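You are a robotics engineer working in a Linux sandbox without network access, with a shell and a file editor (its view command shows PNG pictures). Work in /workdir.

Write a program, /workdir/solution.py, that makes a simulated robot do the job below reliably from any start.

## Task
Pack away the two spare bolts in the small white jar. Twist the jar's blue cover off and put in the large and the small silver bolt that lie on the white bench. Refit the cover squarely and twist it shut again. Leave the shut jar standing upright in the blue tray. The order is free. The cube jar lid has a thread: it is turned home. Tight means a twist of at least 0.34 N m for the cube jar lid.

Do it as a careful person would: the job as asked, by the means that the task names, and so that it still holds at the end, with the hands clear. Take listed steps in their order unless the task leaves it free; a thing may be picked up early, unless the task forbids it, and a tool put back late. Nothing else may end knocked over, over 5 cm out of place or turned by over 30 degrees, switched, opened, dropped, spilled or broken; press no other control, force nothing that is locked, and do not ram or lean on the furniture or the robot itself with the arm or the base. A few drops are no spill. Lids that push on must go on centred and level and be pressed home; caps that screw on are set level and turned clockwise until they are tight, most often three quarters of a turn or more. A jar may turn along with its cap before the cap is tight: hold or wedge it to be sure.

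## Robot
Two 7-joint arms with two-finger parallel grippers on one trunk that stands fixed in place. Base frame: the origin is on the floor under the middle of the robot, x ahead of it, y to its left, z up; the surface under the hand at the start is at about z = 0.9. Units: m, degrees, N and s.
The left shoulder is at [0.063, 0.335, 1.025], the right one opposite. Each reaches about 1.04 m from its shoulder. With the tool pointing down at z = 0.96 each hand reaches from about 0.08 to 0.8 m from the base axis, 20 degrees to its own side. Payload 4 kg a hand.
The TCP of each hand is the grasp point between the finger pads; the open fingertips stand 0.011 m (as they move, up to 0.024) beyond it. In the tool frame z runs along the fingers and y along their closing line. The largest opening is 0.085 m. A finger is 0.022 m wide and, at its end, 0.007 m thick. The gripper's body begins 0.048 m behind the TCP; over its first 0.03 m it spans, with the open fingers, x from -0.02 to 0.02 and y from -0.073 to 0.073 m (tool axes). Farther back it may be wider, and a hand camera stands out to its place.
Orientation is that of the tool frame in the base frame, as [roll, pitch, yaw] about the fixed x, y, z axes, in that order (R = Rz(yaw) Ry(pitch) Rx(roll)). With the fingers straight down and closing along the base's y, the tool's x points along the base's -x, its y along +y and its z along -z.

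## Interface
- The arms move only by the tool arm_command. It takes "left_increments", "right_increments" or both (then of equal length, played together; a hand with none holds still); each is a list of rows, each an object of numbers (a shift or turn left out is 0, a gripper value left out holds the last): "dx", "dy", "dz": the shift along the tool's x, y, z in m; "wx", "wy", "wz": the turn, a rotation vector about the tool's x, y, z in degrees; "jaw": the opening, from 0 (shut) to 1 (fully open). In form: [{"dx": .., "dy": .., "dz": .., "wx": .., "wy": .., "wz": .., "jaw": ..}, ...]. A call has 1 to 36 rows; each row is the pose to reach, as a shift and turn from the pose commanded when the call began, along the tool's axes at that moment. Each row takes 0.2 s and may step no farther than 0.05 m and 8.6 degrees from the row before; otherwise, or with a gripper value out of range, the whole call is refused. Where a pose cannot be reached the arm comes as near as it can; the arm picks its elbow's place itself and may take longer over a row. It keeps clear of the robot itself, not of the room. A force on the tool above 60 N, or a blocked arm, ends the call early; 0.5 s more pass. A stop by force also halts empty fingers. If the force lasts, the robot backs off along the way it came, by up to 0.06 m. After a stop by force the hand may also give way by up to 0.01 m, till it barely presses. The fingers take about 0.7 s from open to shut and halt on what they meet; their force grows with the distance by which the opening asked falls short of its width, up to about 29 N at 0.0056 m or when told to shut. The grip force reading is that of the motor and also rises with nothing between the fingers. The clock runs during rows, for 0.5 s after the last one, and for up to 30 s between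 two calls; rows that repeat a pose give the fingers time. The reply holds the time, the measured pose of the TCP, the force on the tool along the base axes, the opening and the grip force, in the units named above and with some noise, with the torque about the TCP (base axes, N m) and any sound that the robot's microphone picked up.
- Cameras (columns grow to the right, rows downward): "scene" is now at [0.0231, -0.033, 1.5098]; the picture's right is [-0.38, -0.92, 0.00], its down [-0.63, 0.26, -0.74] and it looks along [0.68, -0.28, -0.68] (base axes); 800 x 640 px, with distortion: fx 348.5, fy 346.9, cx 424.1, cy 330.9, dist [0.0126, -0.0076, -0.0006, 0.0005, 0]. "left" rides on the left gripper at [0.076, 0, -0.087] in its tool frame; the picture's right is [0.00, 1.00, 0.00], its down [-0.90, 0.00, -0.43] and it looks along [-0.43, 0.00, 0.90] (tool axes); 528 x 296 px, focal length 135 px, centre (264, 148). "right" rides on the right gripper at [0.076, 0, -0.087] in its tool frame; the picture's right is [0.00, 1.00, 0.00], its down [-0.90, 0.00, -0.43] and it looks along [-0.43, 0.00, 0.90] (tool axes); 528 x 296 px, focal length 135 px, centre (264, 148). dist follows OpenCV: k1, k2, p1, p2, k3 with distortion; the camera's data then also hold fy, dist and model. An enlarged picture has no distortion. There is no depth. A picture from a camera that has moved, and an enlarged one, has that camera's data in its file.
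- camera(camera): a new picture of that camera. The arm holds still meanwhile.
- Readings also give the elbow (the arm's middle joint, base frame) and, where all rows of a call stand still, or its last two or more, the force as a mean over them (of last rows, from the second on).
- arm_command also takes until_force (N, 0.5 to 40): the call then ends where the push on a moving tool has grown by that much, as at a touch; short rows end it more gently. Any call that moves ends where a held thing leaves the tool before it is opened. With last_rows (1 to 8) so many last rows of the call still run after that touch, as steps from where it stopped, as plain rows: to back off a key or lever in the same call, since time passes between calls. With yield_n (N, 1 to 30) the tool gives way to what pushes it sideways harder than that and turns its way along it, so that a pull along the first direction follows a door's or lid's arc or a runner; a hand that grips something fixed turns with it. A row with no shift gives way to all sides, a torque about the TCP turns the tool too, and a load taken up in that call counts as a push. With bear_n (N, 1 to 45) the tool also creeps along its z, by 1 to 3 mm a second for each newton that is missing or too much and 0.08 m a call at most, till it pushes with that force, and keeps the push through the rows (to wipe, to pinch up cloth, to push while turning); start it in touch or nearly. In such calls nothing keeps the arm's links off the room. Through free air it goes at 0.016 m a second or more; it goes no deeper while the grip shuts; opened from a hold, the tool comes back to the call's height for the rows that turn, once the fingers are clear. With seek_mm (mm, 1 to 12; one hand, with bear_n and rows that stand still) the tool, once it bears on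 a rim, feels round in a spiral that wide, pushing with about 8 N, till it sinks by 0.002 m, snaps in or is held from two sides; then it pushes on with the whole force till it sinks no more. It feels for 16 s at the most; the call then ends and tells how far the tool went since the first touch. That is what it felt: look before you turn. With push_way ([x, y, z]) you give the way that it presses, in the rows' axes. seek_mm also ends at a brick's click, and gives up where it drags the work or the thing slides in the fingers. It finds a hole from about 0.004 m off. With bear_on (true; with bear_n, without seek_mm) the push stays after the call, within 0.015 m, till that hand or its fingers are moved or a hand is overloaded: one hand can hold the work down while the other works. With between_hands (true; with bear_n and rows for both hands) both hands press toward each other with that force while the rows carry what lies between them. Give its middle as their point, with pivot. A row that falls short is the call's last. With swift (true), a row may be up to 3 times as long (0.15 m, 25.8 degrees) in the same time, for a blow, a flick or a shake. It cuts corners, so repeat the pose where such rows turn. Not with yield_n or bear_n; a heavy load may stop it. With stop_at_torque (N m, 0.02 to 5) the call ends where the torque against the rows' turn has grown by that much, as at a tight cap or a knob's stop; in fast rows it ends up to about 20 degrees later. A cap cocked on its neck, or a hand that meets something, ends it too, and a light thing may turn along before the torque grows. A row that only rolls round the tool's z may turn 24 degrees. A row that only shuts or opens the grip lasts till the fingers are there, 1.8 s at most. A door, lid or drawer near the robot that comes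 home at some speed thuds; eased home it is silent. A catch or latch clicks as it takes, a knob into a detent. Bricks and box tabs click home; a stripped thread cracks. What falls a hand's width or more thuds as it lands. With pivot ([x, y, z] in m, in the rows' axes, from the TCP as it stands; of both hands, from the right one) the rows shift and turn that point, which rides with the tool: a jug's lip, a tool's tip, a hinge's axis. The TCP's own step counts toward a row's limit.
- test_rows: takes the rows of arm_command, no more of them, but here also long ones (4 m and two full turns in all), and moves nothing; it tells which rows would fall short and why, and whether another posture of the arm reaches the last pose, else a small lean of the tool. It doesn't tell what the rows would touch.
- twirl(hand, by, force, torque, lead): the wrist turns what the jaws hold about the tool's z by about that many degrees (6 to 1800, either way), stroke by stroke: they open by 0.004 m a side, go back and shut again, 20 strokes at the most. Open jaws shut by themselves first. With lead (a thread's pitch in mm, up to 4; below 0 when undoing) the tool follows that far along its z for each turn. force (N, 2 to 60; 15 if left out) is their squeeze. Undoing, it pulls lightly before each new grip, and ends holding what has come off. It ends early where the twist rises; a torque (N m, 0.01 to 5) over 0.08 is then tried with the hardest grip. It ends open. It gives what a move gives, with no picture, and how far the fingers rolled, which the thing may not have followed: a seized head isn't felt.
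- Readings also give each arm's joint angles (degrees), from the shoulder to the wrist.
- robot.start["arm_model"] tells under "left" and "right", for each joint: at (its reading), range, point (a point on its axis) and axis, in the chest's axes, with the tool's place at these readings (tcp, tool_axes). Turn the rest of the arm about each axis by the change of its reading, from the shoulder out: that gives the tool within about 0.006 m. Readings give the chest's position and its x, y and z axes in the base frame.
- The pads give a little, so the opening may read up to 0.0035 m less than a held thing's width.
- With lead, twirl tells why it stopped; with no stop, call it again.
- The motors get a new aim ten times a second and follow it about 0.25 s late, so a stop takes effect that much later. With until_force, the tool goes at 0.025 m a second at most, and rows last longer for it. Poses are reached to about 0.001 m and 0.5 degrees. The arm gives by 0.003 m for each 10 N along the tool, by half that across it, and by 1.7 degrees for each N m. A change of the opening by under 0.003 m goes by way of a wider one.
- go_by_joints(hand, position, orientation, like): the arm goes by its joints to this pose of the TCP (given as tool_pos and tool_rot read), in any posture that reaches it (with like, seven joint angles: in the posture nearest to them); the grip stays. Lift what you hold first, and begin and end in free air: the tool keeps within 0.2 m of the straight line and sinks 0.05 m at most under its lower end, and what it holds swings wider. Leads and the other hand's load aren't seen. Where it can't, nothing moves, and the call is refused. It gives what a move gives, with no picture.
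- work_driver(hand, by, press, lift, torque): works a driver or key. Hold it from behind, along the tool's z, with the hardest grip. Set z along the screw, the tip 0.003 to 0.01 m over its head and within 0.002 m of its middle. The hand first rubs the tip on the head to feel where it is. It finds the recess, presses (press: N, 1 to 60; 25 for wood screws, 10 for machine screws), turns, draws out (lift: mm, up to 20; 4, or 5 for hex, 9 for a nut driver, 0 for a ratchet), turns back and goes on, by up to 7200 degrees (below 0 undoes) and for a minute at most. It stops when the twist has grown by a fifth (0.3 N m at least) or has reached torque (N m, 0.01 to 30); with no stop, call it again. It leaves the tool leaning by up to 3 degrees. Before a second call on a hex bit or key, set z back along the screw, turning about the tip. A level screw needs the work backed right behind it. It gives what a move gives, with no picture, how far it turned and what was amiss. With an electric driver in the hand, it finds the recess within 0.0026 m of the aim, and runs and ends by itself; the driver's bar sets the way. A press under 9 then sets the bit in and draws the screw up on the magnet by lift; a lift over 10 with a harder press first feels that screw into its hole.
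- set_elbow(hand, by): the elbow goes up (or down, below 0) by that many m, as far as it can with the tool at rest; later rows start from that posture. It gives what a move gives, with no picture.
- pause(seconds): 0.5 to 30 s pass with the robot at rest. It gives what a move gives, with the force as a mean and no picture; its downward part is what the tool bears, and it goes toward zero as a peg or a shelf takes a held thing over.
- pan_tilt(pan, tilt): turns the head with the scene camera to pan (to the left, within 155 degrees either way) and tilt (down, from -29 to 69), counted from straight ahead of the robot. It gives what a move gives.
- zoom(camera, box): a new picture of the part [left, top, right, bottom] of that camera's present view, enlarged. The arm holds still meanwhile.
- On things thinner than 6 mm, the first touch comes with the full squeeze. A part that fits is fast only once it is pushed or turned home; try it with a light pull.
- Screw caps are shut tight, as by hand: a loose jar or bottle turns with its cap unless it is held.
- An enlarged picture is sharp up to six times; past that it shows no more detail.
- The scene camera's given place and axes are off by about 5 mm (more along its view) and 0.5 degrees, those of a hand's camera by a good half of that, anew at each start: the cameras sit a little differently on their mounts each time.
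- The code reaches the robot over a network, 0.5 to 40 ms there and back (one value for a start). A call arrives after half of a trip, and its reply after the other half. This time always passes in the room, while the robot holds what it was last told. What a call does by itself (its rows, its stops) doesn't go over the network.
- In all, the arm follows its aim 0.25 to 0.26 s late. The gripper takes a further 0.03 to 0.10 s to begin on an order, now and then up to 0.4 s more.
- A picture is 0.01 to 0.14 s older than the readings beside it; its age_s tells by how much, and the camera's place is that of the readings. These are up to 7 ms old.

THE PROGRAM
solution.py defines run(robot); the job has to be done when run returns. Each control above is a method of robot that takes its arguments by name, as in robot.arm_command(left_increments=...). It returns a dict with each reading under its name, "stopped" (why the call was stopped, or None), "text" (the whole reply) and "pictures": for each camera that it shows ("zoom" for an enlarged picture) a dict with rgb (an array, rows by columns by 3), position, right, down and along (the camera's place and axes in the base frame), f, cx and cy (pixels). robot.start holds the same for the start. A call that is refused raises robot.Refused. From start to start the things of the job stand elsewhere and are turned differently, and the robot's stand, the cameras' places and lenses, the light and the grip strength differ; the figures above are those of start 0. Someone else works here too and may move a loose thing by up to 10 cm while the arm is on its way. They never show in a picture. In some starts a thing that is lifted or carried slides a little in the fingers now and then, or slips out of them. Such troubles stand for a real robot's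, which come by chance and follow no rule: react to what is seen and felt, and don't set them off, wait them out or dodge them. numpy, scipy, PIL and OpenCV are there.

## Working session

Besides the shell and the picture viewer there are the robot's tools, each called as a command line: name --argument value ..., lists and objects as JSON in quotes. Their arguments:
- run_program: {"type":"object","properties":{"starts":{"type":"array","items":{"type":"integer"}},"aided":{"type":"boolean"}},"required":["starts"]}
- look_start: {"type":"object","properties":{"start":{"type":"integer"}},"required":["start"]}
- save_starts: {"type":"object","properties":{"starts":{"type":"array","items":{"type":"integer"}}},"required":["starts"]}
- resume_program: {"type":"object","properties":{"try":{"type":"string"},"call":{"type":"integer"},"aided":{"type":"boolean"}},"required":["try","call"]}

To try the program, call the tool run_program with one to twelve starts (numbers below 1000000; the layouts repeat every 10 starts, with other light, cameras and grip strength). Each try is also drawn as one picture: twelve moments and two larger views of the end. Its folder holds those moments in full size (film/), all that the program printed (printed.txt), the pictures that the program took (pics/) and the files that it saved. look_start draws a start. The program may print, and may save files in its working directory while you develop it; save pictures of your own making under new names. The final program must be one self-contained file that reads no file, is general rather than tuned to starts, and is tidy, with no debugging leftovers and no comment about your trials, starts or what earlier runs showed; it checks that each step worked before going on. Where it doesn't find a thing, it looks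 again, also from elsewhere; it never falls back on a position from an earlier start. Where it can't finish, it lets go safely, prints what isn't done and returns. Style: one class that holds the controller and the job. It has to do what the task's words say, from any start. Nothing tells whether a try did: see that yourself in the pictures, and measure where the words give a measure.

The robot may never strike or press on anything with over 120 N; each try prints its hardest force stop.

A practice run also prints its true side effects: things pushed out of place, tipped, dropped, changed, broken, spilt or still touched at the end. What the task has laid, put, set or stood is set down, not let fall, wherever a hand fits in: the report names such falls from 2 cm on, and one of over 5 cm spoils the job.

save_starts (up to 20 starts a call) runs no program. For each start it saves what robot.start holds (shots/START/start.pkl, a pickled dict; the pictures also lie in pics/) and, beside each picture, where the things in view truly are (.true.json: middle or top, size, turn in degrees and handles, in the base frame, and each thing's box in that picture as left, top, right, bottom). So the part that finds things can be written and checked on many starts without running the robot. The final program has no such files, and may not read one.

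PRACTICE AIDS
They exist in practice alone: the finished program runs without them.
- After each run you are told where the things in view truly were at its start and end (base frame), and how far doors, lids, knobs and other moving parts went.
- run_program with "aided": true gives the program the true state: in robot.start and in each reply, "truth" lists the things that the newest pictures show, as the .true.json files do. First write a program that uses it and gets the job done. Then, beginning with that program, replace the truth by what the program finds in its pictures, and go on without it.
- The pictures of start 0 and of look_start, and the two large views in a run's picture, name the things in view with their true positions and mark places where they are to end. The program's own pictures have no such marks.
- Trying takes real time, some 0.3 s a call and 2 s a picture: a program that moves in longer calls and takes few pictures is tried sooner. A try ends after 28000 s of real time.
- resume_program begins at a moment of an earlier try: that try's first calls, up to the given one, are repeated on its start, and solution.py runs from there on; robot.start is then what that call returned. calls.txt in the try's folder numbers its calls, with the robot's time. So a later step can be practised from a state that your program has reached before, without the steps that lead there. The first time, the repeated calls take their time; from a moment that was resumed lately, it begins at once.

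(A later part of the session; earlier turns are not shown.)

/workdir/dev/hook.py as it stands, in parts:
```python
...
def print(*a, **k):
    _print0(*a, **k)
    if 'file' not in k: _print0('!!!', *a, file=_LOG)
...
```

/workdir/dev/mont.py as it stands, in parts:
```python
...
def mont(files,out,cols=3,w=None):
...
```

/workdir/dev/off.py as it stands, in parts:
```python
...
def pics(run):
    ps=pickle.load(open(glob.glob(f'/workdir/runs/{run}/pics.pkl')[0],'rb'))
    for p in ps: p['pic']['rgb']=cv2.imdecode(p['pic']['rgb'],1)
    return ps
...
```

```bash
cd /workdir; cat dev/core.py | sed -n 760,1030p; cat dev/hook.py dev/chaos.py dev/cb.sh dev/lg.sh dev/off.py dev/res.py dev/ed.py
```

```text
        self.move('left', point + (0, 0.21, 0.16))
        self.clamping = False
        self.park('left')

    # ------------------------------------------------------------------ the lid

    def stroke_ends(self):
        """Azimuths between which the right hand turns clear of the left one and of its wrist's stop."""
        return max(-122.0, self.bearing('right', self.jar) - 165), -45.0

    def regrip_lid(self, azimuth, top):
        self.jaws('right', 2 * LID_RADIUS + 0.01)
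        self.move('right', np.r_[self.jar, top + LID_GRIP], self.tool_axes(azimuth))
        self.grip('right', 'lid')

    def turn_lid(self, azimuth, pace, **guard):
        """Turn the held lid about the jar's axis; return the angle turned and whether it was stopped."""
        before, point = self.azimuth('right'), self.aim['right'][0]
        spin = Rotation.from_rotvec([0, 0, azimuth - before], degrees=True)
        pivot = np.r_[self.jar, 0]
        stopped = self.move('right', pivot + spin.apply(point - pivot), self.tool_axes(azimuth), turn=pace, **guard)
        return abs(self.azimuth('right') - before), stopped

    def undo_lid(self):
        """Hold the jar and turn its lid, stroke by stroke, till it lifts off."""
        first, last = self.stroke_ends()
        self.jaws('right', FULL_JAW)
        self.hover('right', self.jar, first, JAR_TOP + 0.035)
        if self.lower('right', LID_SHUT + LID_GRIP):
            raise RuntimeError('the fingers met something on the way down to the lid')
        self.grip('right', 'lid')
        self.clamp()
        self.closure = 'loose'
        turned = 0.0
        while True:
            angle, stopped = self.turn_lid(last, 6.0, stop_at_torque=1.8)
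            turned += angle
            top = LID_SHUT + min(turned, THREAD_TURN) * THREAD_PITCH / 360
            if stopped or turned > 3 * THREAD_TURN:
                raise RuntimeError('the lid does not come off')
            if turned > THREAD_TURN + 10 and not self.move('right', np.r_[self.jar, top + LID_GRIP + 0.014],
                                                           step=0.002, until_force=4.0):
                return
            self.regrip_lid(first, top)

    def lay_lid(self):
        """Lay the held lid on a free part of the bench."""
        place, now = self.lid_place(), self.azimuth('right')
        azimuth = max(self.bearing('right', place) + np.arange(-90, 91, 15), key=lambda angle:
                      min(self.finger_room(place, angle, FULL_JAW), 0.02) - 1e-5 * abs(angle - now))
        self.load['right'] = ('lid', (np.r_[place, LID_LAID + LID_GRIP], self.tool_axes(azimuth)))
        self.hover('right', place, azimuth, max(JAR_TOP + 0.035, self.aim['right'][0][2] + 0.01))
        touch = self.lower('right', LID_LAID + LID_GRIP, beyond=0.005)
        if touch is None or touch > LID_LAID + LID_GRIP + 0.012:
            raise RuntimeError('the place for the lid was not free')
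        self.jaws('right', FULL_JAW)
        self.lid = place
        self.rise('right', CLEAR)

    def open_jar(self):
        """Twist the lid off, or pick it off if it only lies on the rim, and lay it on the bench."""
        for _ in range(3):
            pose = self.measure('right', 'lid', self.jar, LID_SHUT, -45.0)
            self.jar = pose[:2]
            if self.closure == 'loose' or not self.make_room():
                break
        if self.closure == 'loose' and pose[2] > LID_SHUT + 0.007:
            self.take_lid(self.jar, JAR_TOP + LID_HEIGHT)
            self.lay_lid()
        else:
            self.undo_lid()
            self.lay_lid()
            self.unclamp()

    def take_lid(self, xy, top):
        """Grip the loose lid; return the middle of its top in the tool frame."""
        place = np.r_[self.measure('right', 'lid', xy, top)[:2], top]
        bearing = self.bearing('right', place)
        azimuth = max(bearing + np.arange(-90, 91, 15), key=lambda angle:
                      min(self.finger_room(place[:2], angle, FULL_JAW), 0.02) - 1e-5 * abs(angle - bearing))
        self.jaws('right', FULL_JAW)
        self.hover('right', place, azimuth)
        if self.lower('right', top + LID_GRIP):
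            raise RuntimeError('the fingers met something on the way down to the lid')
        self.take('right', 'lid')
        tcp, axes = self.pose('right')
        return axes.T @ (place - tcp) * (1, 0, 1)

    def seat_lid(self, azimuth):
        """Fetch the lid and set it squarely on the jar's neck, feeling for it if it meets the rim."""
        gripped = self.take_lid(self.lid, LID_LAID)
        seen = self.lid_in_hand()
        axes = self.tool_axes(azimuth)
        for _ in range(3):
            before, self.jar = self.jar, self.measure('right', 'mouth', self.jar, JAR_TOP, azimuth)
            if self.distance(self.jar, before) > 0.03 and self.work_margin(self.jar) < -0.02:
                raise RuntimeError('the jar has been moved')
            offset = axes @ (gripped + self.lid_in_hand() - seen)
            self.move('right', np.r_[self.jar - offset[:2], CLEAR], axes)
            seated = LID_SEATED - offset[2]
            touch = self.lower('right', seated, beyond=0.006)
            if touch is not None and 0.0035 < touch - seated < 0.012:
                self.play('right', *self.aim['right'], [1, 1], bear_n=8.0, seek_mm=4.0)
                point = self.pose('right')[0]
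                self.jar, touch = (point + offset)[:2], point[2]
                self.rise('right', touch)
            if touch is not None and touch - seated < 0.0035:
                self.load.pop('right')
                self.lid = None
                return
        raise RuntimeError('the lid does not sit on the neck')

    def shut_jar(self):
        """Refit the lid, let it settle level, and turn it home while the jar is held."""
        last, first = self.stroke_ends()
        self.seat_lid(first)
        self.clamp()
        self.regrip_lid(first, LID_SEATED)
        turned = 0.0
        for _ in range(8):
            angle, stopped = self.turn_lid(last, 4.0, stop_at_torque=SNUG_TORQUE, bear_n=5.0)
            turned += angle
            snug = stopped or abs(self.now['right_torque'][2]) > SNUG_TORQUE
            self.regrip_lid(first, LID_SEATED - min(turned, THREAD_TURN) * THREAD_PITCH / 360)
            if snug:
                break
        if not snug or turned < 0.65 * THREAD_TURN:
            raise RuntimeError('the lid does not run on its thread')
        for azimuth in (first - 35, last):
            if self.turn_lid(azimuth, 1.1, stop_at_torque=TIGHT_TORQUE)[1]:
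                break
            if abs(self.now['right_torque'][2]) > TIGHT_TORQUE:
                break
            self.regrip_lid(self.azimuth('right'), LID_SHUT)
        else:
            raise RuntimeError('the lid does not get tight')
        self.closure = 'tight'
        self.jaws('right', FULL_JAW)
        self.rise('right', CLEAR)
        self.unclamp()

    # ------------------------------------------------------------------ the bolts

    def take_bolt(self, hand):
        """Pick up the first bolt of the list; return how far its middle lies ahead of the TCP."""
        guess = self.bolts[0]
        picture = self.look_down(hand, guess, BOLT_AXIS, 0.055)
        score, place, axis, size = self.find_bolt(picture, guess, 0.03, np.arange(0, 360, 6.0))
        if score < BOLT_MATCH:
            self.not_bolts.append(guess)
            raise RuntimeError('a bolt is no longer where it was seen')
        self.bolts[0] = place
        bearing, opening = self.bearing(hand, place), 0.03
        lengthwise = bearing + self.wrap(axis - bearing, 180)
        azimuth = max(lengthwise + np.array([0, -15, 15, -30, 30]), key=lambda angle:
                      min(self.finger_room(place, angle, opening), 0.006) - 1e-5 * abs(angle - lengthwise))
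        self.jaws(hand, opening)
        self.hover(hand, place, azimuth)
        picture = self.look(hand, np.r_[place, BOLT_AXIS], 0.04)
        turns = np.arange(-7.5, 8, 2.5)
        score, place, axis, size = self.find_bolt(picture, place, 0.01, axis + np.r_[turns, turns + 180])
        if score < BOLT_MATCH:
            raise RuntimeError('a bolt is no longer where it was seen')
        ahead = (size[0] / 2 - 0.008) * self.heading(axis)
        self.hover(hand, place - ahead, azimuth)
        height = BENCH + 0.0234
        touch = self.lower(hand, height, 0.004, self.downward(hand, np.r_[place, height], azimuth))
        if touch is not None and touch > height + 0.004:
            raise RuntimeError('the fingers met something on the way down to a bolt')
        self.rise(hand, (touch or height) + 0.0015)
        self.take(hand, 'bolt')
        self.bolts.pop(0)
        return ahead @ self.heading(azimuth)

    def pack_bolt(self):
        """Take a bolt, lower it into the jar as far as the hand fits, and let it go there."""
        if self.distance(self.bolts[0], self.jar) < 0.06:
            self.make_room()
        hand = self.nearer_hand(self.bolts[0])
        ahead = self.take_bolt(hand)
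        self.look_into_jar(hand)
        aimed, azimuth = self.jar, self.azimuth(hand)
        self.hover(hand, self.jar - 0.4 * ahead * self.heading(azimuth), azimuth)
        touch = self.lower(hand, JAR_TOP - 0.015)
        if touch is not None and touch > JAR_TOP - 0.005:
            raise RuntimeError('the fingers met the rim of the jar')
        if touch is not None:
            self.rise(hand, touch + 0.002)
        self.jaws(hand, self.now[hand + '_grip_width'] + 0.006)
        self.rise(hand, CLEAR)
        self.jaws(hand, 0.0)
        if self.holds(hand, 'bolt'):
            raise RuntimeError('the bolt stayed in the fingers')
        if not self.look_into_jar(hand) and self.distance(self.jar, aimed) > 0.005:
            raise RuntimeError('the bolt missed the jar')
        self.packed += 1

    def pack_bolts(self):
        """Pack what bolts can be found; a lost one is sought on the bench, in the jar and under the lid."""
        while self.packed < 2 and self.vain_searches < 2:
            self.search_bolts(1)
            if self.bolts:
                self.pack_bolt()
            elif self.look_into_jar(self.nearer_hand(self.jar)):
                self.packed += 1
            else:
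                self.vain_searches += 1
                self.not_bolts = []
                if self.vain_searches < 2:
                    self.take_lid(self.lid, LID_LAID)
                    self.lay_lid()
                    self.survey()
        self.bolts = []

    # ------------------------------------------------------------------ the job

    def stand_in_tray(self):
        hand = self.nearer_hand(self.jar, self.tray[:2])
        azimuth = self.approach(hand, self.tray)
        height = self.lift_jar(hand, azimuth, OVER_TRAY)
        for _ in range(3):
            pose = self.measure(hand, 'tray', self.tray, BENCH + TRAY_HEIGHT, azimuth, height + OVER_TRAY)
            self.tray = pose[[0, 1, 3]]
            if self.stand_jar(hand, self.tray[:2], height + TRAY_FLOOR):
                return
        raise RuntimeError('the jar does not go into the tray')

    def advance(self):
        """Survey the bench and do what is left; tell whether the shut jar was found in the tray."""
        self.survey()
        if self.closure == 'tight' and self.tray_gap(self.jar) < -0.015:
            return True
        if 'scene' not in self.camera_error:
            self.calibrate()
            self.survey()
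        if self.closure == 'as found':
            self.search_bolts(2)
        if self.closure != 'tight':
            if self.lid is None:
                self.open_jar()
            self.pack_bolts()
            self.make_room()
            self.shut_jar()
        self.stand_in_tray()
        return False

    def work(self):
        in_tray = False
        for _ in range(10):
            try:
                in_tray = self.advance()
            except (RuntimeError, self.robot.Refused) as trouble:
                print('Looking again:', trouble)
                try:
                    self.let_go()
                except (RuntimeError, self.robot.Refused) as trouble:
                    print('While letting go:', trouble)
            if in_tray:
                break
        undone = {f'{2 - self.packed} of the bolts not in the jar': self.packed < 2,
                  'lid not refitted and tight': self.closure != 'tight',
                  'jar not seen standing in the tray': not in_tray}
        if any(undone.values()):
            print('Not done:', '; '.join(text for text in undone if undone[text]))
        else:
            print('Done: both bolts are in the jar, its lid is tight and it stands in the blue tray.')


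def run(robot):
    JarPacker(robot).work()


# ---- development logging
import sys, pickle, time, traceback
_LOG = open('log.txt', 'w', buffering=1)
_PICS = []
_N = [0]
def _fmt(v):
    if isinstance(v, (tuple, list)): return '(' + ' '.join(_fmt(a) for a in v) + ')'
    if isinstance(v, np.ndarray): return '[' + ' '.join('%.4f' % a for a in v.ravel()[:6]) + ']'
    if isinstance(v, (float, np.floating)): return '%.4f' % v if abs(v) > 1e-3 else '%.0fe-6' % (v * 1e6)
    if isinstance(v, dict): return '<d>'
    return str(v)
_SEEN = {}
_call0 = JarPacker.call
def _call(self, name, **kw):
    try: r = _call0(self, name, **kw); _N[0] += 1
    except self.robot.Refused as e:
        print('!!! refused', name, str(e)[:150], file=_LOG); raise
    stack = '/'.join(f.name for f in traceback.extract_stack()[:-1] if f.name in JarPacker.__dict__ and f.name not in ('work', 'advance', 'play'))
    h = kw.get('hand') or ('left' if 'left_increments' in kw else 'right' if 'right_increments' in kw else None)
    s = '%d t%.0f %s' % (_N[0], self.now['time_s'], stack)
    if h:
        n = self.now
        s += ' %s p%s az%.0f F%s T%s w%.4f q%s' % (h[0], n[h + '_tool_pos'], n[h + '_tool_rot'][2], n[h + '_contact_force'], n[h + '_torque'], n[h + '_grip_width'], [round(a) for a in n[h + '_joint angles']])
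        s = s.replace(', ', ' ')
    extra = [l for l in r['text'].split('\n') if l and not l.startswith(('left_', 'right_', 'chest', 'head', 'time_s', 'stopped')) and 'joints allow' not in l]
    if r.get('stopped'): s += ' STOP:' + str(r['stopped'])[:90]
    if extra and name != 'zoom' and name != 'camera': s += ' ' + str(extra)[:160]
    print(s, file=_LOG)
    for t in r.get('truth') or []:
        if 'centre' in t and any(k in t['name'] for k in ('jar', 'bolt', 'blue tray')):
            now = (t['centre'], t['yaw'], t['tilt'])
            if _SEEN.get(t['name']) != now: print('      TRUTH', t['name'], *now, file=_LOG)
            _SEEN[t['name']] = now
    for c, p in (r.get('pictures') or {}).items():
        _PICS.append(dict(n=_N[0], stack=stack, cam=kw.get('camera'), pic=dict(p, rgb=cv2.imencode('.png', p['rgb'])[1]), truth=dict(_SEEN), err=dict(self.camera_error), pose={a: self.pose(a) for a in HANDS}))
    return r
JarPacker.call = _call
def _wrap(name):
    f = getattr(JarPacker, name)
    def g(self, *a, **k):
        t = time.process_time()
        r = f(self, *a, **k)
        if name == 'survey': print('    = survey jar', _fmt(self.jar), 'lid', _fmt(self.lid), 'tray', _fmt(self.tray), 'bolts', _fmt(self.bolts), file=_LOG)
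        elif name == 'calibrate_hand': print('    = calibrate', a, _fmt(self.camera_error[a[0]]), _fmt(self.jar), file=_LOG)
        else: print('    =', name, a[1] if name == 'find_blue' else '', _fmt(r), 'cpu%.1f' % (time.process_time() - t), file=_LOG)
        return r
    setattr(JarPacker, name, g)
for _n in ('find_blue', 'find_mouth', 'find_specks', 'find_bolt', 'survey', 'calibrate_hand', 'lid_in_hand', 'turn_lid', 'lid_place', 'metal_in_jar'): _wrap(_n)
_print0 = print
def print(*a, **k):
    _print0(*a, **k)
    if 'file' not in k: _print0('!!!', *a, file=_LOG)
def run(robot):
    try: JarPacker(robot).work()
    finally:
        print('calls', _N[0], 'pics', len(_PICS))
        pickle.dump(_PICS, open('pics.pkl', 'wb'))

# ---- development fault injection
_R = [None]
_plan = {}
_call1 = JarPacker.call
_take0 = JarPacker.take
def _rng(self):
    if _R[0] is None: _R[0] = np.random.default_rng(int(self.robot.start['pictures']['scene']['rgb'][::7, ::7].sum()) + SEED)
    return _R[0]
_COUNT = {}
def _chaos(self, name, **kw):
    g = _rng(self)
    for hand in HANDS:
        rows = kw.get(hand + '_increments')
        if not rows or 'dx' not in rows[0] or hand not in self.load or 'bear_n' in kw: continue
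        stack = [f.name for f in traceback.extract_stack()]
        if 'let_go' in stack: continue
        kind = 'bolt' if 'pack_bolt' in stack and 'make_room' not in stack else 'lay' if 'lay_lid' in stack else 'seat' if 'seat_lid' in stack else 'jar'
        if _COUNT.get(kind, 0) >= MAXD.get(kind, 1): continue
        if g.random() < PDROP.get(kind, 0) * len(rows) * 0.2:
            _COUNT[kind] = _COUNT.get(kind, 0) + 1
            k = int(g.integers(len(rows)))
            w = min((self.now[hand + '_grip_width'] + 0.012) / FULL_JAW, 1)
            for r in rows[k:]: r['jaw'] = w
            print('!!! DROP', kind, 'row', k, 'of', len(rows), file=_LOG)
            kw.pop('until_force', None) if False else None
            r = _call1(self, name, **kw)
            _call1(self, 'arm_command', **{hand + '_increments': [{'jaw': 0.0}]})
            return r
    return _call1(self, name, **kw)
JarPacker.call = _chaos
def _shift(self):
    g = _rng(self); return g.uniform(0.02, 0.1) * self.heading(g.uniform(0, 360))
_measure0 = JarPacker.measure
def _measure(self, hand, kind, xy, *a, **k):
    g = _rng(self)
    if _COUNT.get('shift', 0) < MAXS and g.random() < PSHIFT:
        _COUNT['shift'] = _COUNT.get('shift', 0) + 1
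        d = _shift(self)
        if g.random() < 0.5:
            print('!!! SHIFT before', kind, d.round(3), file=_LOG)
            return _measure0(self, hand, kind, np.array(xy[:2]) + d, *a, **k)
        p = np.array(_measure0(self, hand, kind, xy, *a, **k)); p[:2] += d
        print('!!! SHIFT after', kind, d.round(3), file=_LOG)
        return p
    return _measure0(self, hand, kind, xy, *a, **k)
JarPacker.measure = _measure
cd /workdir/dev; (cat core.py hook.py chaos.py; echo "$1") > ../solution.py
#!/bin/bash
# lg.sh run from to : compact log between call numbers
awk -v a=$2 -v b=$3 '/^[0-9]+ t/{n=$1} n>=a && n<=b' /workdir/runs/$1/log.txt | sed -e 's/ q\[[^]]*\]//' | cut -c1-${4:-210}
import importlib.util, numpy as np, pickle, cv2, glob, time
np.set_printoptions(precision=4,suppress=True,linewidth=170)
import core
from core import *
def bare(i=0):
    class R: pass
    r=R(); r.start=pickle.load(open(f'/workdir/shots/{i}/start.pkl','rb')); return JarPacker(r)
def pics(run):
    ps=pickle.load(open(glob.glob(f'/workdir/runs/{run}/pics.pkl')[0],'rb'))
    for p in ps: p['pic']['rgb']=cv2.imdecode(p['pic']['rgb'],1)
    return ps
def fixed(J,p):
    pic=J.balanced(p['pic'])
    if p['cam'] in p['err']: pic['position']=pic['position']+p['pose'][p['cam']][1]@p['err'][p['cam']]
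    return pic

def resumed(robot, **state):
    robot.start['pictures'] = {h: robot.camera(camera=h)['pictures'][h] for h in HANDS}
    J = JarPacker(robot)
    J.__dict__.update(state)
    return J
class Ed:
    def __init__(s,f='/workdir/dev/core.py'): s.f=f; s.t=open(f).read()
    def __enter__(s): return s
    def __call__(s,a,b):
        assert s.t.count(a)==1,(s.t.count(a),a)
        s.t=s.t.replace(a,b)
    def method(s,name,new):
        import re
        m=re.search(r'(    @staticmethod\n)?    def %s\(.*?(?=\n    def |\n    @staticmethod|\n    # -----|\n\ndef run)'%name,s.t,re.S)
        assert m,name
        s.t=s.t[:m.start()]+new.strip('\n')+'\n'+s.t[m.end():]
    def __exit__(s,e,*a):
        if e is None: open(s.f,'w').write(s.t)
```

```bash
cd /workdir; cp dev/core.py solution.py; ls runs | tail -14; for s in 60 64 68 67 71 65 69 61; do echo "== $s"; grep -nE '!!!|TRUTH.*(cap|lid)' runs/018_start$s/log.txt | awk '/!!!/{print prev; print; p=4; next} {prev=$0; if(p>0){print; p--}}' | uniq | cut -c1-130 | head -24; done
```

```text
017_start54
017_start55
018_start60
018_start61
018_start62
018_start63
018_start64
018_start65
018_start66
018_start67
018_start68
018_start69
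018_start71
018_start74
== 60
155:      TRUTH cube jar lid [0.44, 0.071, 0.999] -160.0 0
156:!!! DROP lay row 3 of 11
158:      TRUTH cube jar lid [0.397, -0.081, 0.907] 113.0 180
160:!!! Looking again: the lid slipped out of the fingers
270:      TRUTH cube jar lid [0.398, -0.08, 1.014] 113.0 180
272:      TRUTH cube jar lid [0.388, 0.123, 1.012] 31.0 180
276:      TRUTH cube jar lid [0.388, 0.123, 1.011] 31.0 180
280:      TRUTH cube jar lid [0.44, 0.069, 1.012] 31.0 180
331:      TRUTH cube jar lid [0.44, 0.063, 1.01] 31.0 179
332:!!! DROP seat row 7 of 15
334:      TRUTH cube jar lid [0.439, 0.064, 0.982] 31.0 180
336:      TRUTH cube jar lid [0.439, 0.063, 0.982] 32.0 180
341:      TRUTH cube jar lid [0.439, 0.063, 0.982] 31.0 180
346:!!! Looking again: the lid does not sit on the neck
350:      TRUTH cube jar lid [0.437, 0.063, 1.01] 32.0 179
352:      TRUTH cube jar lid [0.398, -0.081, 1.01] 114.0 180
354:      TRUTH cube jar lid [0.398, -0.081, 0.907] 115.0 180
381:      TRUTH cube jar lid [0.398, -0.081, 0.908] 115.0 178
444:      TRUTH cube jar lid [0.44, 0.061, 0.982] 33.0 180
445:!!! Looking again: the lid does not sit on the neck
448:      TRUTH cube jar lid [0.44, 0.059, 1.012] 33.0 179
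450:      TRUTH cube jar lid [0.402, -0.079, 1.011] 115.0 179
452:      TRUTH cube jar lid [0.402, -0.08, 0.909] 115.0 177
454:      TRUTH cube jar lid [0.402, -0.08, 0.907] 115.0 180
== 64
113:      TRUTH cube jar lid [0.57, 0.05, 0.998] -143.0 0
114:!!! DROP lay row 8 of 17
116:      TRUTH cube jar lid [0.504, 0.005, 0.907] -20.0 180
118:!!! Looking again: the lid slipped out of the fingers
116:      TRUTH cube jar lid [0.504, 0.005, 0.907] -20.0 180
197:!!! DROP bolt row 1 of 14
116:      TRUTH cube jar lid [0.504, 0.005, 0.907] -20.0 180
201:!!! Looking again: the bolt slipped out of the fingers
267:      TRUTH cube jar lid [0.504, 0.006, 1.014] -20.0 180
269:      TRUTH cube jar lid [0.518, 0.107, 1.013] -133.0 180
273:      TRUTH cube jar lid [0.518, 0.107, 1.012] -133.0 179
277:      TRUTH cube jar lid [0.571, 0.052, 1.013] -133.0 179
325:      TRUTH cube jar lid [0.571, 0.047, 1.014] -126.0 180
326:!!! DROP seat row 10 of 16
328:      TRUTH cube jar lid [0.57, 0.048, 0.982] -126.0 180
330:      TRUTH cube jar lid [0.57, 0.047, 0.982] -126.0 180
334:      TRUTH cube jar lid [0.569, 0.046, 0.982] -127.0 180
337:!!! Looking again: the lid does not sit on the neck
340:      TRUTH cube jar lid [0.568, 0.046, 1.008] -127.0 180
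342:      TRUTH cube jar lid [0.504, 0.004, 1.009] -14.0 179
344:      TRUTH cube jar lid [0.504, 0.004, 0.908] -7.0 179
346:      TRUTH cube jar lid [0.504, 0.004, 0.907] -8.0 180
439:      TRUTH cube jar lid [0.568, 0.043, 0.982] -93.0 180
440:!!! Looking again: the lid does not sit on the neck
== 68
146:      TRUTH cube jar lid [0.46, -0.159, 1.0] -91.0 0
147:!!! DROP lay row 22 of 26
149:      TRUTH cube jar lid [0.46, -0.16, 0.907] -93.0 0
173:!!! DROP bolt row 3 of 7
149:      TRUTH cube jar lid [0.46, -0.16, 0.907] -93.0 0
177:!!! Looking again: the bolt slipped out of the fingers
149:      TRUTH cube jar lid [0.46, -0.16, 0.907] -93.0 0
250:!!! DROP bolt row 4 of 5
149:      TRUTH cube jar lid [0.46, -0.16, 0.907] -93.0 0
256:!!! Looking again: the bolt slipped out of the fingers
325:      TRUTH cube jar lid [0.46, -0.161, 0.907] -93.0 0
330:      TRUTH cube jar lid [0.46, -0.162, 1.013] -93.0 0
332:      TRUTH cube jar lid [0.475, -0.027, 1.013] -161.0 0
338:!!! DROP seat row 1 of 5
340:      TRUTH cube jar lid [0.433, 0.01, 0.907] -101.0 180
342:!!! Looking again: the lid slipped out of the fingers
369:      TRUTH cube jar lid [0.434, 0.009, 0.907] -101.0 180
374:      TRUTH cube jar lid [0.435, 0.009, 1.014] -101.0 180
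376:      TRUTH cube jar lid [0.475, -0.027, 1.014] -153.0 179
383:      TRUTH cube jar lid [0.529, -0.081, 1.014] -153.0 179
437:      TRUTH cube jar lid [0.526, -0.084, 0.982] -153.0 180
438:!!! Looking again: the lid does not sit on the neck
442:      TRUTH cube jar lid [0.524, -0.085, 1.011] -153.0 180
444:      TRUTH cube jar lid [0.433, 0.008, 1.012] -95.0 180
== 67
131:      TRUTH cube jar lid [0.518, 0.001, 1.0] -142.0 0
132:!!! DROP lay row 5 of 10
134:      TRUTH cube jar lid [0.481, -0.058, 0.907] -104.0 0
136:!!! Looking again: the lid slipped out of the fingers
134:      TRUTH cube jar lid [0.481, -0.058, 0.907] -104.0 0
180:!!! DROP bolt row 1 of 11
134:      TRUTH cube jar lid [0.481, -0.058, 0.907] -104.0 0
184:!!! Looking again: the bolt slipped out of the fingers
319:      TRUTH cube jar lid [0.481, -0.057, 1.013] -104.0 0
321:      TRUTH cube jar lid [0.445, 0.017, 1.013] -157.0 0
323:      TRUTH cube jar lid [0.407, 0.093, 1.014] 148.0 0
325:      TRUTH cube jar lid [0.407, 0.094, 1.014] 148.0 0
330:!!! DROP seat row 3 of 5
332:      TRUTH cube jar lid [0.367, 0.102, 0.914] -52.0 171
334:!!! Looking again: the lid slipped out of the fingers
332:      TRUTH cube jar lid [0.367, 0.102, 0.914] -52.0 171
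406:!!! Looking again: the jar, its lid or the tray is not to be seen
332:      TRUTH cube jar lid [0.367, 0.102, 0.914] -52.0 171
475:!!! Looking again: the jar, its lid or the tray is not to be seen
332:      TRUTH cube jar lid [0.367, 0.102, 0.914] -52.0 171
544:!!! Looking again: the jar, its lid or the tray is not to be seen
332:      TRUTH cube jar lid [0.367, 0.102, 0.914] -52.0 171
613:!!! Looking again: the jar, its lid or the tray is not to be seen
332:      TRUTH cube jar lid [0.367, 0.102, 0.914] -52.0 171
== 71
110:      TRUTH cube jar lid [0.521, 0.05, 0.989] -142.0 0
112:!!! DROP lay row 0 of 3
114:      TRUTH cube jar lid [0.52, 0.05, 0.975] -143.0 0
116:!!! Looking again: the lid slipped out of the fingers
120:      TRUTH cube jar lid [0.52, 0.05, 0.974] -143.0 0
153:      TRUTH cube jar lid [0.521, 0.049, 0.975] -143.0 0
162:      TRUTH cube jar lid [0.519, 0.053, 0.975] -73.0 1
166:      TRUTH cube jar lid [0.521, 0.055, 0.975] -74.0 1
309:      TRUTH cube jar lid [0.477, -0.053, 1.012] -70.0 0
310:!!! DROP seat row 8 of 12
309:      TRUTH cube jar lid [0.477, -0.053, 1.012] -70.0 0
313:!!! Looking again: the lid slipped out of the fingers
309:      TRUTH cube jar lid [0.477, -0.053, 1.012] -70.0 0
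385:!!! Looking again: the jar, its lid or the tray is not to be seen
309:      TRUTH cube jar lid [0.477, -0.053, 1.012] -70.0 0
454:!!! Looking again: the jar, its lid or the tray is not to be seen
309:      TRUTH cube jar lid [0.477, -0.053, 1.012] -70.0 0
523:!!! Looking again: the jar, its lid or the tray is not to be seen
309:      TRUTH cube jar lid [0.477, -0.053, 1.012] -70.0 0
592:!!! Looking again: the jar, its lid or the tray is not to be seen
309:      TRUTH cube jar lid [0.477, -0.053, 1.012] -70.0 0
661:!!! Looking again: the jar, its lid or the tray is not to be seen
309:      TRUTH cube jar lid [0.477, -0.053, 1.012] -70.0 0
730:!!! Looking again: the jar, its lid or the tray is not to be seen
== 65
122:      TRUTH cube jar lid [0.408, -0.07, 0.999] -151.0 0
123:!!! DROP lay row 18 of 26
126:      TRUTH cube jar lid [0.409, -0.069, 0.907] -152.0 0
128:      TRUTH cube jar lid [0.408, -0.069, 0.907] -152.0 0
129:!!! Looking again: the place for the lid was not free
131:      TRUTH cube jar lid [0.408, -0.069, 1.017] -152.0 0
133:      TRUTH cube jar lid [0.408, -0.069, 1.016] -152.0 0
135:      TRUTH cube jar lid [0.41, -0.069, 0.907] -152.0 0
182:!!! DROP bolt row 2 of 5
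135:      TRUTH cube jar lid [0.41, -0.069, 0.907] -152.0 0
187:!!! Looking again: the bolt slipped out of the fingers
135:      TRUTH cube jar lid [0.41, -0.069, 0.907] -152.0 0
229:!!! DROP bolt row 4 of 5
135:      TRUTH cube jar lid [0.41, -0.069, 0.907] -152.0 0
234:!!! Looking again: the bolt slipped out of the fingers
353:      TRUTH cube jar lid [0.411, -0.07, 0.907] -151.0 0
357:      TRUTH cube jar lid [0.411, -0.069, 0.998] -151.0 0
360:      TRUTH cube jar lid [0.501, -0.05, 0.998] 145.0 0
363:      TRUTH cube jar lid [0.5, -0.051, 0.907] 145.0 0
439:      TRUTH cube jar lid [0.501, -0.052, 0.907] 144.0 0
443:!!! DROP seat row 4 of 8
446:      TRUTH cube jar lid [0.493, -0.053, 0.907] 156.0 0
448:!!! Looking again: the lid slipped out of the fingers
479:      TRUTH cube jar lid [0.493, -0.052, 0.907] 156.0 0
== 69
119:      TRUTH cube jar lid [0.522, 0.099, 0.999] -145.0 0
120:!!! DROP lay row 5 of 6
122:      TRUTH cube jar lid [0.533, -0.012, 0.907] -139.0 0
124:!!! Looking again: the lid slipped out of the fingers
122:      TRUTH cube jar lid [0.533, -0.012, 0.907] -139.0 0
172:!!! DROP bolt row 8 of 17
122:      TRUTH cube jar lid [0.533, -0.012, 0.907] -139.0 0
179:!!! Looking again: the bolt slipped out of the fingers
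122:      TRUTH cube jar lid [0.533, -0.012, 0.907] -139.0 0
215:!!! DROP bolt row 4 of 6
122:      TRUTH cube jar lid [0.533, -0.012, 0.907] -139.0 0
219:!!! Looking again: the bolt slipped out of the fingers
122:      TRUTH cube jar lid [0.533, -0.012, 0.907] -139.0 0
260:!!! Looking again: a bolt is no longer where it was seen
122:      TRUTH cube jar lid [0.533, -0.012, 0.907] -139.0 0
307:!!! Looking again: a bolt is no longer where it was seen
424:      TRUTH cube jar lid [0.534, -0.013, 0.907] -138.0 0
427:      TRUTH cube jar lid [0.534, -0.014, 0.999] -138.0 0
429:      TRUTH cube jar lid [0.44, 0.019, 0.998] -159.0 0
431:      TRUTH cube jar lid [0.44, 0.02, 0.907] -159.0 0
470:!!! Looking again: a bolt is no longer where it was seen
431:      TRUTH cube jar lid [0.44, 0.02, 0.907] -159.0 0
517:!!! Looking again: a bolt is no longer where it was seen
592:      TRUTH cube jar lid [0.441, 0.018, 0.907] -160.0 0
== 61
116:      TRUTH cube jar lid [0.522, 0.049, 0.999] -143.0 0
117:!!! DROP lay row 0 of 12
119:      TRUTH cube jar lid [0.519, 0.05, 0.975] -143.0 0
121:!!! Looking again: the lid slipped out of the fingers
125:      TRUTH cube jar lid [0.519, 0.05, 0.974] -143.0 0
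158:      TRUTH cube jar lid [0.52, 0.049, 0.974] -143.0 0
161:      TRUTH cube jar lid [0.52, 0.049, 0.975] -143.0 0
164:      TRUTH cube jar lid [0.52, 0.049, 0.974] -143.0 0
230:      TRUTH cube jar lid [0.522, 0.039, 0.979] -94.0 45
232:!!! Looking again: the lid does not come off
235:      TRUTH cube jar lid [0.549, -0.01, 0.975] -91.0 2
238:      TRUTH cube jar lid [0.557, -0.005, 0.974] -96.0 0
272:      TRUTH cube jar lid [0.556, -0.004, 0.974] -96.0 0
280:      TRUTH cube jar lid [0.557, -0.005, 0.974] -96.0 0
413:      TRUTH cube jar lid [0.459, -0.05, 0.907] -111.0 0
417:!!! DROP seat row 5 of 8
419:      TRUTH cube jar lid [0.456, -0.042, 0.907] -113.0 0
421:!!! Looking again: the lid slipped out of the fingers
448:      TRUTH cube jar lid [0.455, -0.041, 0.907] -113.0 0
453:      TRUTH cube jar lid [0.456, -0.043, 1.014] -113.0 0
455:      TRUTH cube jar lid [0.502, 0.049, 1.014] 162.0 0
457:      TRUTH cube jar lid [0.502, 0.049, 1.013] 162.0 0
571:      TRUTH cube jar lid [0.614, -0.193, 0.974] -111.0 0
587:!!! Done: both bolts are in the jar, its lid is tight and it stands in the blue tray.
```

```bash
cd /workdir; cat dev/ev.py dev/mont.py; dev/lg.sh 018_start61 85 175 190 | cut -c1-190 | head -120
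```

```text
# events in aided logs: jumps of things that the robot didn't carry, slides, retries
import re,sys,os,numpy as np
for r in sorted(os.listdir('/workdir/runs')):
    if not r.startswith(tuple(sys.argv[1:])): continue
    f=f'/workdir/runs/{r}/log.txt'
    if not os.path.exists(f): continue
    last={};n=0;stack='';ev=[];turn=[];T=0
    for l in open(f):
        m=re.match(r'(\d+) t(\d+) (\S+)',l)
        if m:
            n=int(m[1]);stack=m[3];T=int(m[2])
            if 'seek' in l or 'first touch' in l: ev.append(f'{n} seek')
            if 'STOP' in l and 'as was asked' not in l and 'torque' not in l: ev.append(f'{n} {stack} '+l.split('STOP')[1][:70])
        m=re.match(r'\s+TRUTH (.*) \[(.*)\] (\S+) (\S+)',l)
        if m:
            p=np.array(eval(m[2]));name=m[1]
            if name in last:
                q=last[name]
                if np.linalg.norm((p-q)[:2])>0.006 and abs(p[2]-q[2])<0.003 and p[2]<0.9405 and 'cube jar lid'!=name or (name=='cube jar lid' and np.linalg.norm((p-q)[:2])>0.006 and p[2]<0.91 and q[2]<0.91):
                    if not('bolt' in name and np.linalg.norm((p-last.get('cube jar',p+1))[:2])<0.03) and 'stand_jar' not in stack: ev.append(f'{n} {stack[:40]} MOVED {name} {q}->{p}')
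            last[name]=p
        if l.startswith('!!!') and 'Done' not in l and 'calls' not in l: ev.append(f'{n} '+l[4:].strip()[:110])
        if 'lid_in_hand  [' in l:
            v=np.array([float(a) for a in l.split('[')[1].split(']')[0].split()])
            if np.linalg.norm(v-(0,0,.0045))>0.003: ev.append(f'{n} slid {v}')
    print(r,T,'s',' | '.join(ev))
import sys
from PIL import Image, ImageDraw
def mont(files,out,cols=3,w=None):
    ims=[Image.open(f).convert('RGB') for f in files]
    if w: ims=[i.resize((w,int(i.height*w/i.width)),Image.LANCZOS) for i in ims]
    W=max(i.width for i in ims); rows=[ims[k:k+cols] for k in range(0,len(ims),cols)]
    H=[max(i.height for i in r) for r in rows]
    M=Image.new('RGB',(W*min(cols,len(ims)),sum(H))); y=0; d=ImageDraw.Draw(M); n=0
    for r,h in zip(rows,H):
        for k,i in enumerate(r):
            M.paste(i,(k*W,y)); d.text((k*W+3,y+3),'/'.join(files[n].split('/')[-3::2]),fill=(255,0,0)); n+=1
        y+=h
    M.save(out)
if __name__=='__main__':
    mont(sys.argv[4:],sys.argv[1],int(sys.argv[2]),int(sys.argv[3]) or None)
85 t177 open_jar/undo_lid/clamp/move l p[0.5205 0.1111 0.9547] az-90 F[-0.4 -0.7 -1.1] T[0.01 0.01 0.03] w0.0854
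      TRUTH cube jar lid [0.52, 0.049, 0.974] -143.0 0
86 t180 open_jar/undo_lid/clamp/move l p[0.52 0.054 0.9354] az-91 F[0.2 -0.7 0.6] T[-0.02 0.06 -0.01] w0.0854
87 t182 open_jar/undo_lid/clamp/grip/jaws l p[0.5198 0.0542 0.9353] az-91 F[-0.5 0.7 1.9] T[0.03 0.01 0.02] w0.0593
      TRUTH cube jar [0.52, 0.049, 0.937] -90.0 0
88 t188 open_jar/undo_lid/turn_lid/move r p[0.5189 0.0524 0.9839] az-46 F[2.8 3.0 1.1] T[0.14 -0.15 -0.72] w0.0681
      TRUTH cube jar [0.518, 0.054, 0.939] -22.0 1
      TRUTH cube jar lid [0.518, 0.054, 0.976] -73.0 1
    = turn_lid  (77.0000 False) cpu0.0
89 t189 open_jar/undo_lid/regrip_lid/jaws r p[0.519 0.0511 0.9833] az-45 F[0.0 0.5 0.3] T[0.0 -0.02 0.04] w0.0787
      TRUTH cube jar [0.519, 0.056, 0.939] -23.0 1
      TRUTH cube jar lid [0.519, 0.056, 0.976] -74.0 1
90 t192 open_jar/undo_lid/regrip_lid/move r p[0.52 0.0504 0.9834] az-122 F[-0.3 -0.2 -0.2] T[0.0 -0.03 0.02] w0.0787
91 t193 open_jar/undo_lid/regrip_lid/grip/jaws r p[0.5185 0.0518 0.9848] az-122 F[-3.2 2.1 1.7] T[0.06 0.05 -0.01] w0.0688
      TRUTH cube jar [0.521, 0.056, 0.938] -23.0 1
      TRUTH cube jar lid [0.521, 0.055, 0.975] -74.0 1
92 t198 open_jar/undo_lid/turn_lid/move r p[0.5204 0.0524 0.985] az-48 F[4.0 3.9 2.3] T[0.19 -0.2 -1.22] w0.0688
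      TRUTH cube jar [0.518, 0.056, 0.938] 51.0 1
      TRUTH cube jar lid [0.518, 0.056, 0.975] 1.0 1
    = turn_lid  (77.0000 False) cpu0.0
93 t200 open_jar/undo_lid/regrip_lid/jaws r p[0.5212 0.0535 0.9854] az-48 F[0.5 0.0 -0.5] T[0.0 -0.02 0.01] w0.0793 ["right hand out of reach, approached as far as the arm can: row 1 (row 1:
      TRUTH cube jar [0.52, 0.058, 0.939] 49.0 1
      TRUTH cube jar lid [0.52, 0.058, 0.976] -1.0 1
94 t203 open_jar/undo_lid/regrip_lid/move r p[0.5184 0.0509 0.9843] az-126 F[0.0 -0.5 -1.3] T[0.01 -0.01 -0.02] w0.0793
      TRUTH cube jar lid [0.519, 0.058, 0.976] -1.0 1
95 t204 open_jar/undo_lid/regrip_lid/grip/jaws r p[0.5172 0.0522 0.9854] az-125 F[-3.0 1.6 1.8] T[-0.01 -0.01 -0.04] w0.0685
      TRUTH cube jar [0.521, 0.058, 0.938] 49.0 1
      TRUTH cube jar lid [0.521, 0.057, 0.975] -1.0 1
96 t210 open_jar/undo_lid/turn_lid/move r p[0.522 0.0489 0.9855] az-51 F[4.3 0.5 2.3] T[0.03 -0.04 -1.16] w0.0685
      TRUTH cube jar [0.519, 0.054, 0.938] 123.0 1
      TRUTH cube jar lid [0.518, 0.054, 0.975] 73.0 1
    = turn_lid  (77.0000 False) cpu0.0
97 t211 open_jar/undo_lid/regrip_lid/jaws r p[0.5226 0.0483 0.9854] az-52 F[0.4 0.8 -0.1] T[-0.02 -0.02 -0.01] w0.0795 ["right hand out of reach, approached as far as the arm can: row 1 (row
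      TRUTH cube jar [0.52, 0.054, 0.938] 121.0 1
      TRUTH cube jar lid [0.519, 0.053, 0.975] 71.0 1
98 t214 open_jar/undo_lid/regrip_lid/move r p[0.5192 0.0512 0.9859] az-129 F[0.4 -1.0 0.6] T[-0.02 -0.01 -0.04] w0.0795
99 t216 open_jar/undo_lid/regrip_lid/grip/jaws r p[0.5185 0.0513 0.9864] az-129 F[-2.6 0.7 1.3] T[-0.01 0.06 -0.04] w0.0688
      TRUTH cube jar [0.52, 0.054, 0.938] 122.0 1
      TRUTH cube jar lid [0.52, 0.053, 0.975] 71.0 1
100 t220 open_jar/undo_lid/turn_lid/move r p[0.5202 0.0481 0.9874] az-54 F[-0.1 -0.9 4.8] T[-0.37 0.54 -1.29] w0.0688
      TRUTH cube jar [0.52, 0.049, 0.939] -165.0 3
      TRUTH cube jar lid [0.519, 0.05, 0.976] 145.0 3
    = turn_lid  (77.0000 False) cpu0.0
101 t222 open_jar/undo_lid/move r p[0.5186 0.0485 0.9883] az-54 F[0.6 -1.7 0.7] T[-0.01 0.01 -0.04] w0.0688 STOP:stopped in row 5 (right hand): the force on the tool changed by as much as wa
      TRUTH cube jar [0.519, 0.049, 0.94] -164.0 3
      TRUTH cube jar lid [0.517, 0.05, 0.977] 145.0 3
102 t223 open_jar/undo_lid/regrip_lid/jaws r p[0.5186 0.0485 0.9882] az-54 F[0.1 -0.6 -0.3] T[-0.01 0.0 0.0] w0.0793
103 t226 open_jar/undo_lid/regrip_lid/move r p[0.5191 0.0498 0.9863] az-122 F[-0.1 -0.3 -0.4] T[0.01 -0.02 -0.02] w0.0793
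104 t227 open_jar/undo_lid/regrip_lid/grip/jaws r p[0.5186 0.0502 0.9868] az-122 F[-2.2 0.8 3.1] T[-0.02 0.05 -0.01] w0.0693
      TRUTH cube jar [0.52, 0.049, 0.939] -164.0 3
      TRUTH cube jar lid [0.518, 0.05, 0.976] 145.0 3
105 t234 open_jar/undo_lid/turn_lid/move r p[0.5197 0.0445 0.9874] az-46 F[-6.3 -9.2 5.6] T[-0.37 0.25 -0.64] w0.0685
      TRUTH cube jar [0.525, 0.039, 0.939] -97.0 4
      TRUTH cube jar lid [0.523, 0.041, 0.976] -147.0 4
    = turn_lid  (76.8851 False) cpu0.0
106 t235 open_jar/undo_lid/move r p[0.5188 0.0435 0.9885] az-46 F[-1.9 -0.9 1.1] T[-0.02 0.06 -0.05] w0.0685 STOP:stopped in row 4 (right hand): the force on the tool changed by as much as w
      TRUTH cube jar [0.524, 0.038, 0.94] -97.0 4
      TRUTH cube jar lid [0.522, 0.04, 0.977] -147.0 4
107 t236 open_jar/undo_lid/regrip_lid/jaws r p[0.5189 0.0437 0.9882] az-46 F[0.0 0.2 0.9] T[-0.01 0.0 -0.02] w0.0790
108 t239 open_jar/undo_lid/regrip_lid/move r p[0.521 0.0504 0.9851] az-122 F[2.8 0.2 0.4] T[0.0 0.02 0.1] w0.0796
      TRUTH cube jar [0.523, 0.038, 0.94] -97.0 4
      TRUTH cube jar lid [0.521, 0.039, 0.976] -155.0 4
109 t241 open_jar/undo_lid/regrip_lid/grip/jaws r p[0.5241 0.0486 0.9883] az-122 F[5.8 -1.5 3.7] T[-0.1 -0.09 0.0] w0.0691
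      TRUTH cube jar [0.521, 0.039, 0.939] -97.0 4
      TRUTH cube jar lid [0.519, 0.04, 0.976] -155.0 4
110 t244 open_jar/undo_lid/turn_lid/move r p[0.5168 0.0479 0.9902] az-58 F[0.1 -0.2 0.6] T[-0.01 0.0 0.01] w0.0686 STOP:stopped in row 13 (left hand): the held thing left the tool; the comma
      TRUTH cube jar [0.538, 0.019, 0.954] 13.0 45
      TRUTH cube jar lid [0.522, 0.039, 0.979] -94.0 45
    = turn_lid  (63.5830 True) cpu0.0
!!! Looking again: the lid does not come off
111 t245 let_go/jaws r p[0.517 0.0476 0.9903] az-58 F[-0.3 -0.5 0.3] T[0.01 0.01 0.01] w0.0808
      TRUTH cube jar [0.551, -0.009, 0.939] -2.0 2
      TRUTH cube jar lid [0.549, -0.01, 0.975] -91.0 2
112 t246 let_go/rise/move r p[0.5172 0.0477 1.0252] az-58 F[0.3 -0.1 0.4] T[-0.05 -0.01 0.02] w0.0808
      TRUTH cube jar [0.557, -0.005, 0.938] -7.0 0
      TRUTH cube jar lid [0.557, -0.005, 0.974] -96.0 0
113 t248 let_go/unclamp/jaws l p[0.5292 0.0683 0.9305] az-88 F[-0.3 0.0 0.0] T[-0.03 -0.02 0.0] w0.0854
114 t250 let_go/unclamp/move l p[0.5252 0.1282 0.9536] az-88 F[0.0 1.2 0.6] T[-0.04 -0.01 -0.02] w0.0854
115 t252 let_go/unclamp/move l p[0.5172 0.2661 1.0944] az-88 F[-0.2 -0.2 -0.2] T[-0.01 -0.02 0.01] w0.0854
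116 t253 let_go/unclamp/park/move l p[0.5186 0.2655 1.11] az-88 F[0.2 0.2 -0.4] T[0.02 0.02 0.02] w0.0854
117 t256 let_go/unclamp/park/swing_upright/swing l p[0.3603 0.55 1.1705] az-24 F[-0.7 0.9 1.1] T[0.0 -0.02 -0.03] w0.0854
118 t258 let_go/park/move r p[0.5063 0.0395 1.111] az-58 F[-0.5 0.1 0.1] T[0.01 -0.01 -0.02] w0.0801
119 t266 let_go/park/swing_upright/swing r p[0.3603 -0.6202 1.1695] az16 F[-0.1 -0.9 0.3] T[0.02 -0.03 -0.03] w0.0801
120 t266 survey
121 t266 survey/look
122 t266 survey/look
123 t266 survey/look
    = find_mouth  (0.5010 [0.6230 0.2670]) cpu0.4
    = find_mouth  (0.6054 [0.6520 -0.1090]) cpu0.4
    = find_mouth  (0.5439 [0.6550 -0.2040]) cpu0.4
    = find_blue lid (0e-6 None) cpu0.0
    = find_blue lid (1.0000 [0.5540 -0.0048 0.9845]) cpu0.2
    = find_blue lid (0e-6 None) cpu0.1
    = find_blue tray (0e-6 None) cpu0.0
    = find_blue tray (0.8285 [0.5997 -0.1911 0.9510 -0.5157]) cpu0.6
    = find_blue tray (0.7786 [0.6007 -0.1915 0.9500 1.0570]) cpu0.2
    = find_specks  ((1.7082 [0.3780 0.0716]) (1.9000 [0.4025 0.2753])) cpu0.2
    = find_specks  ((1.7096 [0.3778 0.0717])) cpu0.3
    = find_specks  () cpu0.3
    = survey jar [0.5609 -0.0050] lid None tray [0.6202 -0.1979 -0.5157] bolts ([0.4025 0.2753] [0.3778 0.0717])
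124 t278 open_jar/measure/look_down/hover/swing_upright/swing r p[0.5023 0.0441 1.11] az-45 F[-0.3 0.7 -0.5] T[-0.04 -0.02 0.02] w0.0801
125 t279 open_jar/measure/look_down/hover/move r p[0.5061 0.0483 1.0252] az-45 F[0.0 0.4 0.5] T[0.03 0.04 0.0] w0.0801
126 t279 open_jar/measure/look_down/look
    = find_blue lid (1.0000 [0.5567 -0.0042 0.9807]) cpu0.1
127 t280 open_jar/undo_lid/jaws r p[0.5061 0.0482 1.0255] az-45 F[-0.9 -0.9 -1.2] T[-0.01 -0.02 0.0] w0.0852
128 t283 open_jar/undo_lid/hover/move r p[0.5564 -0.0045 1.0102] az-122 F[0.2 -0.8 0.2] T[0.02 0.0 0.03] w0.0852
129 t286 open_jar/undo_lid/lower r p[0.5567 -0.004 0.983] az-122 F[0.0 0.1 0.2] T[-0.01 -0.03 0.0] w0.0852
130 t288 open_jar/undo_lid/grip/jaws r p[0.5567 -0.004 0.9832] az-122 F[-0.1 -0.3 2.9] T[-0.02 0.01 0.04] w0.0679
      TRUTH cube jar [0.556, -0.004, 0.937] -6.0 0
      TRUTH cube jar lid [0.556, -0.004, 0.974] -96.0 0
131 t288 open_jar/undo_lid/clamp/jaws l p[0.3602 0.5499 1.1704] az-24 F[-0.9 0.0 -0.3] T[0.02 -0.01 0.02] w0.0854
132 t292 open_jar/undo_lid/clamp/swing l p[0.5565 0.1759 1.0799] az-90 F[-0.2 0.4 -0.1] T[-0.02 -0.01 0.01] w0.0854
133 t293 open_jar/undo_lid/clamp/move l p[0.5558 0.0848 0.9849] az-90 F[0.2 -0.2 0.3] T[-0.01 -0.01 0.01] w0.0854
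134 t296 open_jar/undo_lid/clamp/move l p[0.5573 0.056 0.9544] az-90 F[0.0 -0.2 0.4] T[0.0 -0.01 -0.02] w0.0854
135 t299 open_jar/undo_lid/clamp/move l p[0.5578 -0.0012 0.9363] az-90 F[0.1 -0.3 0.0] T[0.0 0.01 0.02] w0.0854
136 t301 open_jar/undo_lid/clamp/grip/jaws l p[0.557 -0.0005 0.9362] az-90 F[-1.6 0.0 -0.1] T[-0.02 0.02 -0.02] w0.0601
      TRUTH cube jar [0.557, -0.005, 0.937] -6.0 0
      TRUTH cube jar lid [0.557, -0.005, 0.974] -96.0 0
137 t305 open_jar/undo_lid/turn_lid/move r p[0.5571 -0.004 0.9835] az-45 F[0.9 -1.2 3.7] T[0.03 0.0 -0.03] w0.0679
      TRUTH cube jar [0.558, -0.005, 0.938] -6.0 0
```

```bash
cd /workdir/dev; cat > p1.py <<'E'
from off import *
import mont
fs=[]
for run,ns in (('018_start60',None),('018_start64',None),('018_start68',None),('018_start67',None),('018_start62',None),('018_start63',None)):
    ps=pics(run)
    c=[p for p in ps if 'take_lid/measure' in p['stack']][:1]+[p for p in ps if 'lid_in_hand' in p['stack']][:1]
    if run.endswith('68'): c=[p for p in ps if 'take_lid/measure' in p['stack']][1:2]+[p for p in ps if 'lid_in_hand' in p['stack']][-1:]
    for p in c:
        f=f'/tmp/a_{run}_{p["n"]}.png'; cv2.imwrite(f,p['pic']['rgb'][...,::-1]); fs.append(f); print(run,p['n'],p['stack'],p['truth'].get('cube jar lid'))
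mont.mont(fs,'/tmp/m.png',4,400)
E
python3 p1.py
```

```text
018_start60 144 shut_jar/seat_lid/take_lid/measure/look_down/look ([0.397, -0.081, 0.907], 113.0, 180)
018_start60 149 shut_jar/seat_lid/lid_in_hand/look ([0.397, -0.081, 0.907], 113.0, 180)
018_start64 139 shut_jar/seat_lid/take_lid/measure/look_down/look ([0.504, 0.005, 0.907], -20.0, 180)
018_start64 144 shut_jar/seat_lid/lid_in_hand/look ([0.504, 0.005, 0.907], -20.0, 180)
018_start68 198 shut_jar/seat_lid/take_lid/measure/look_down/look ([0.433, 0.01, 0.907], -101.0, 180)
018_start68 481 shut_jar/seat_lid/lid_in_hand/look ([0.459, -0.055, 1.011], -147.0, 179)
018_start67 161 shut_jar/seat_lid/take_lid/measure/look_down/look ([0.481, -0.058, 0.907], -104.0, 0)
018_start67 166 shut_jar/seat_lid/lid_in_hand/look ([0.481, -0.058, 0.907], -104.0, 0)
018_start62 141 shut_jar/seat_lid/take_lid/measure/look_down/look ([0.55, -0.061, 0.907], -145.0, 0)
018_start62 146 shut_jar/seat_lid/lid_in_hand/look ([0.55, -0.061, 0.907], -145.0, 0)
018_start63 162 shut_jar/seat_lid/take_lid/measure/look_down/look ([0.378, -0.01, 0.907], -114.0, 0)
018_start63 167 shut_jar/seat_lid/lid_in_hand/look ([0.378, -0.01, 0.907], -114.0, 0)
```

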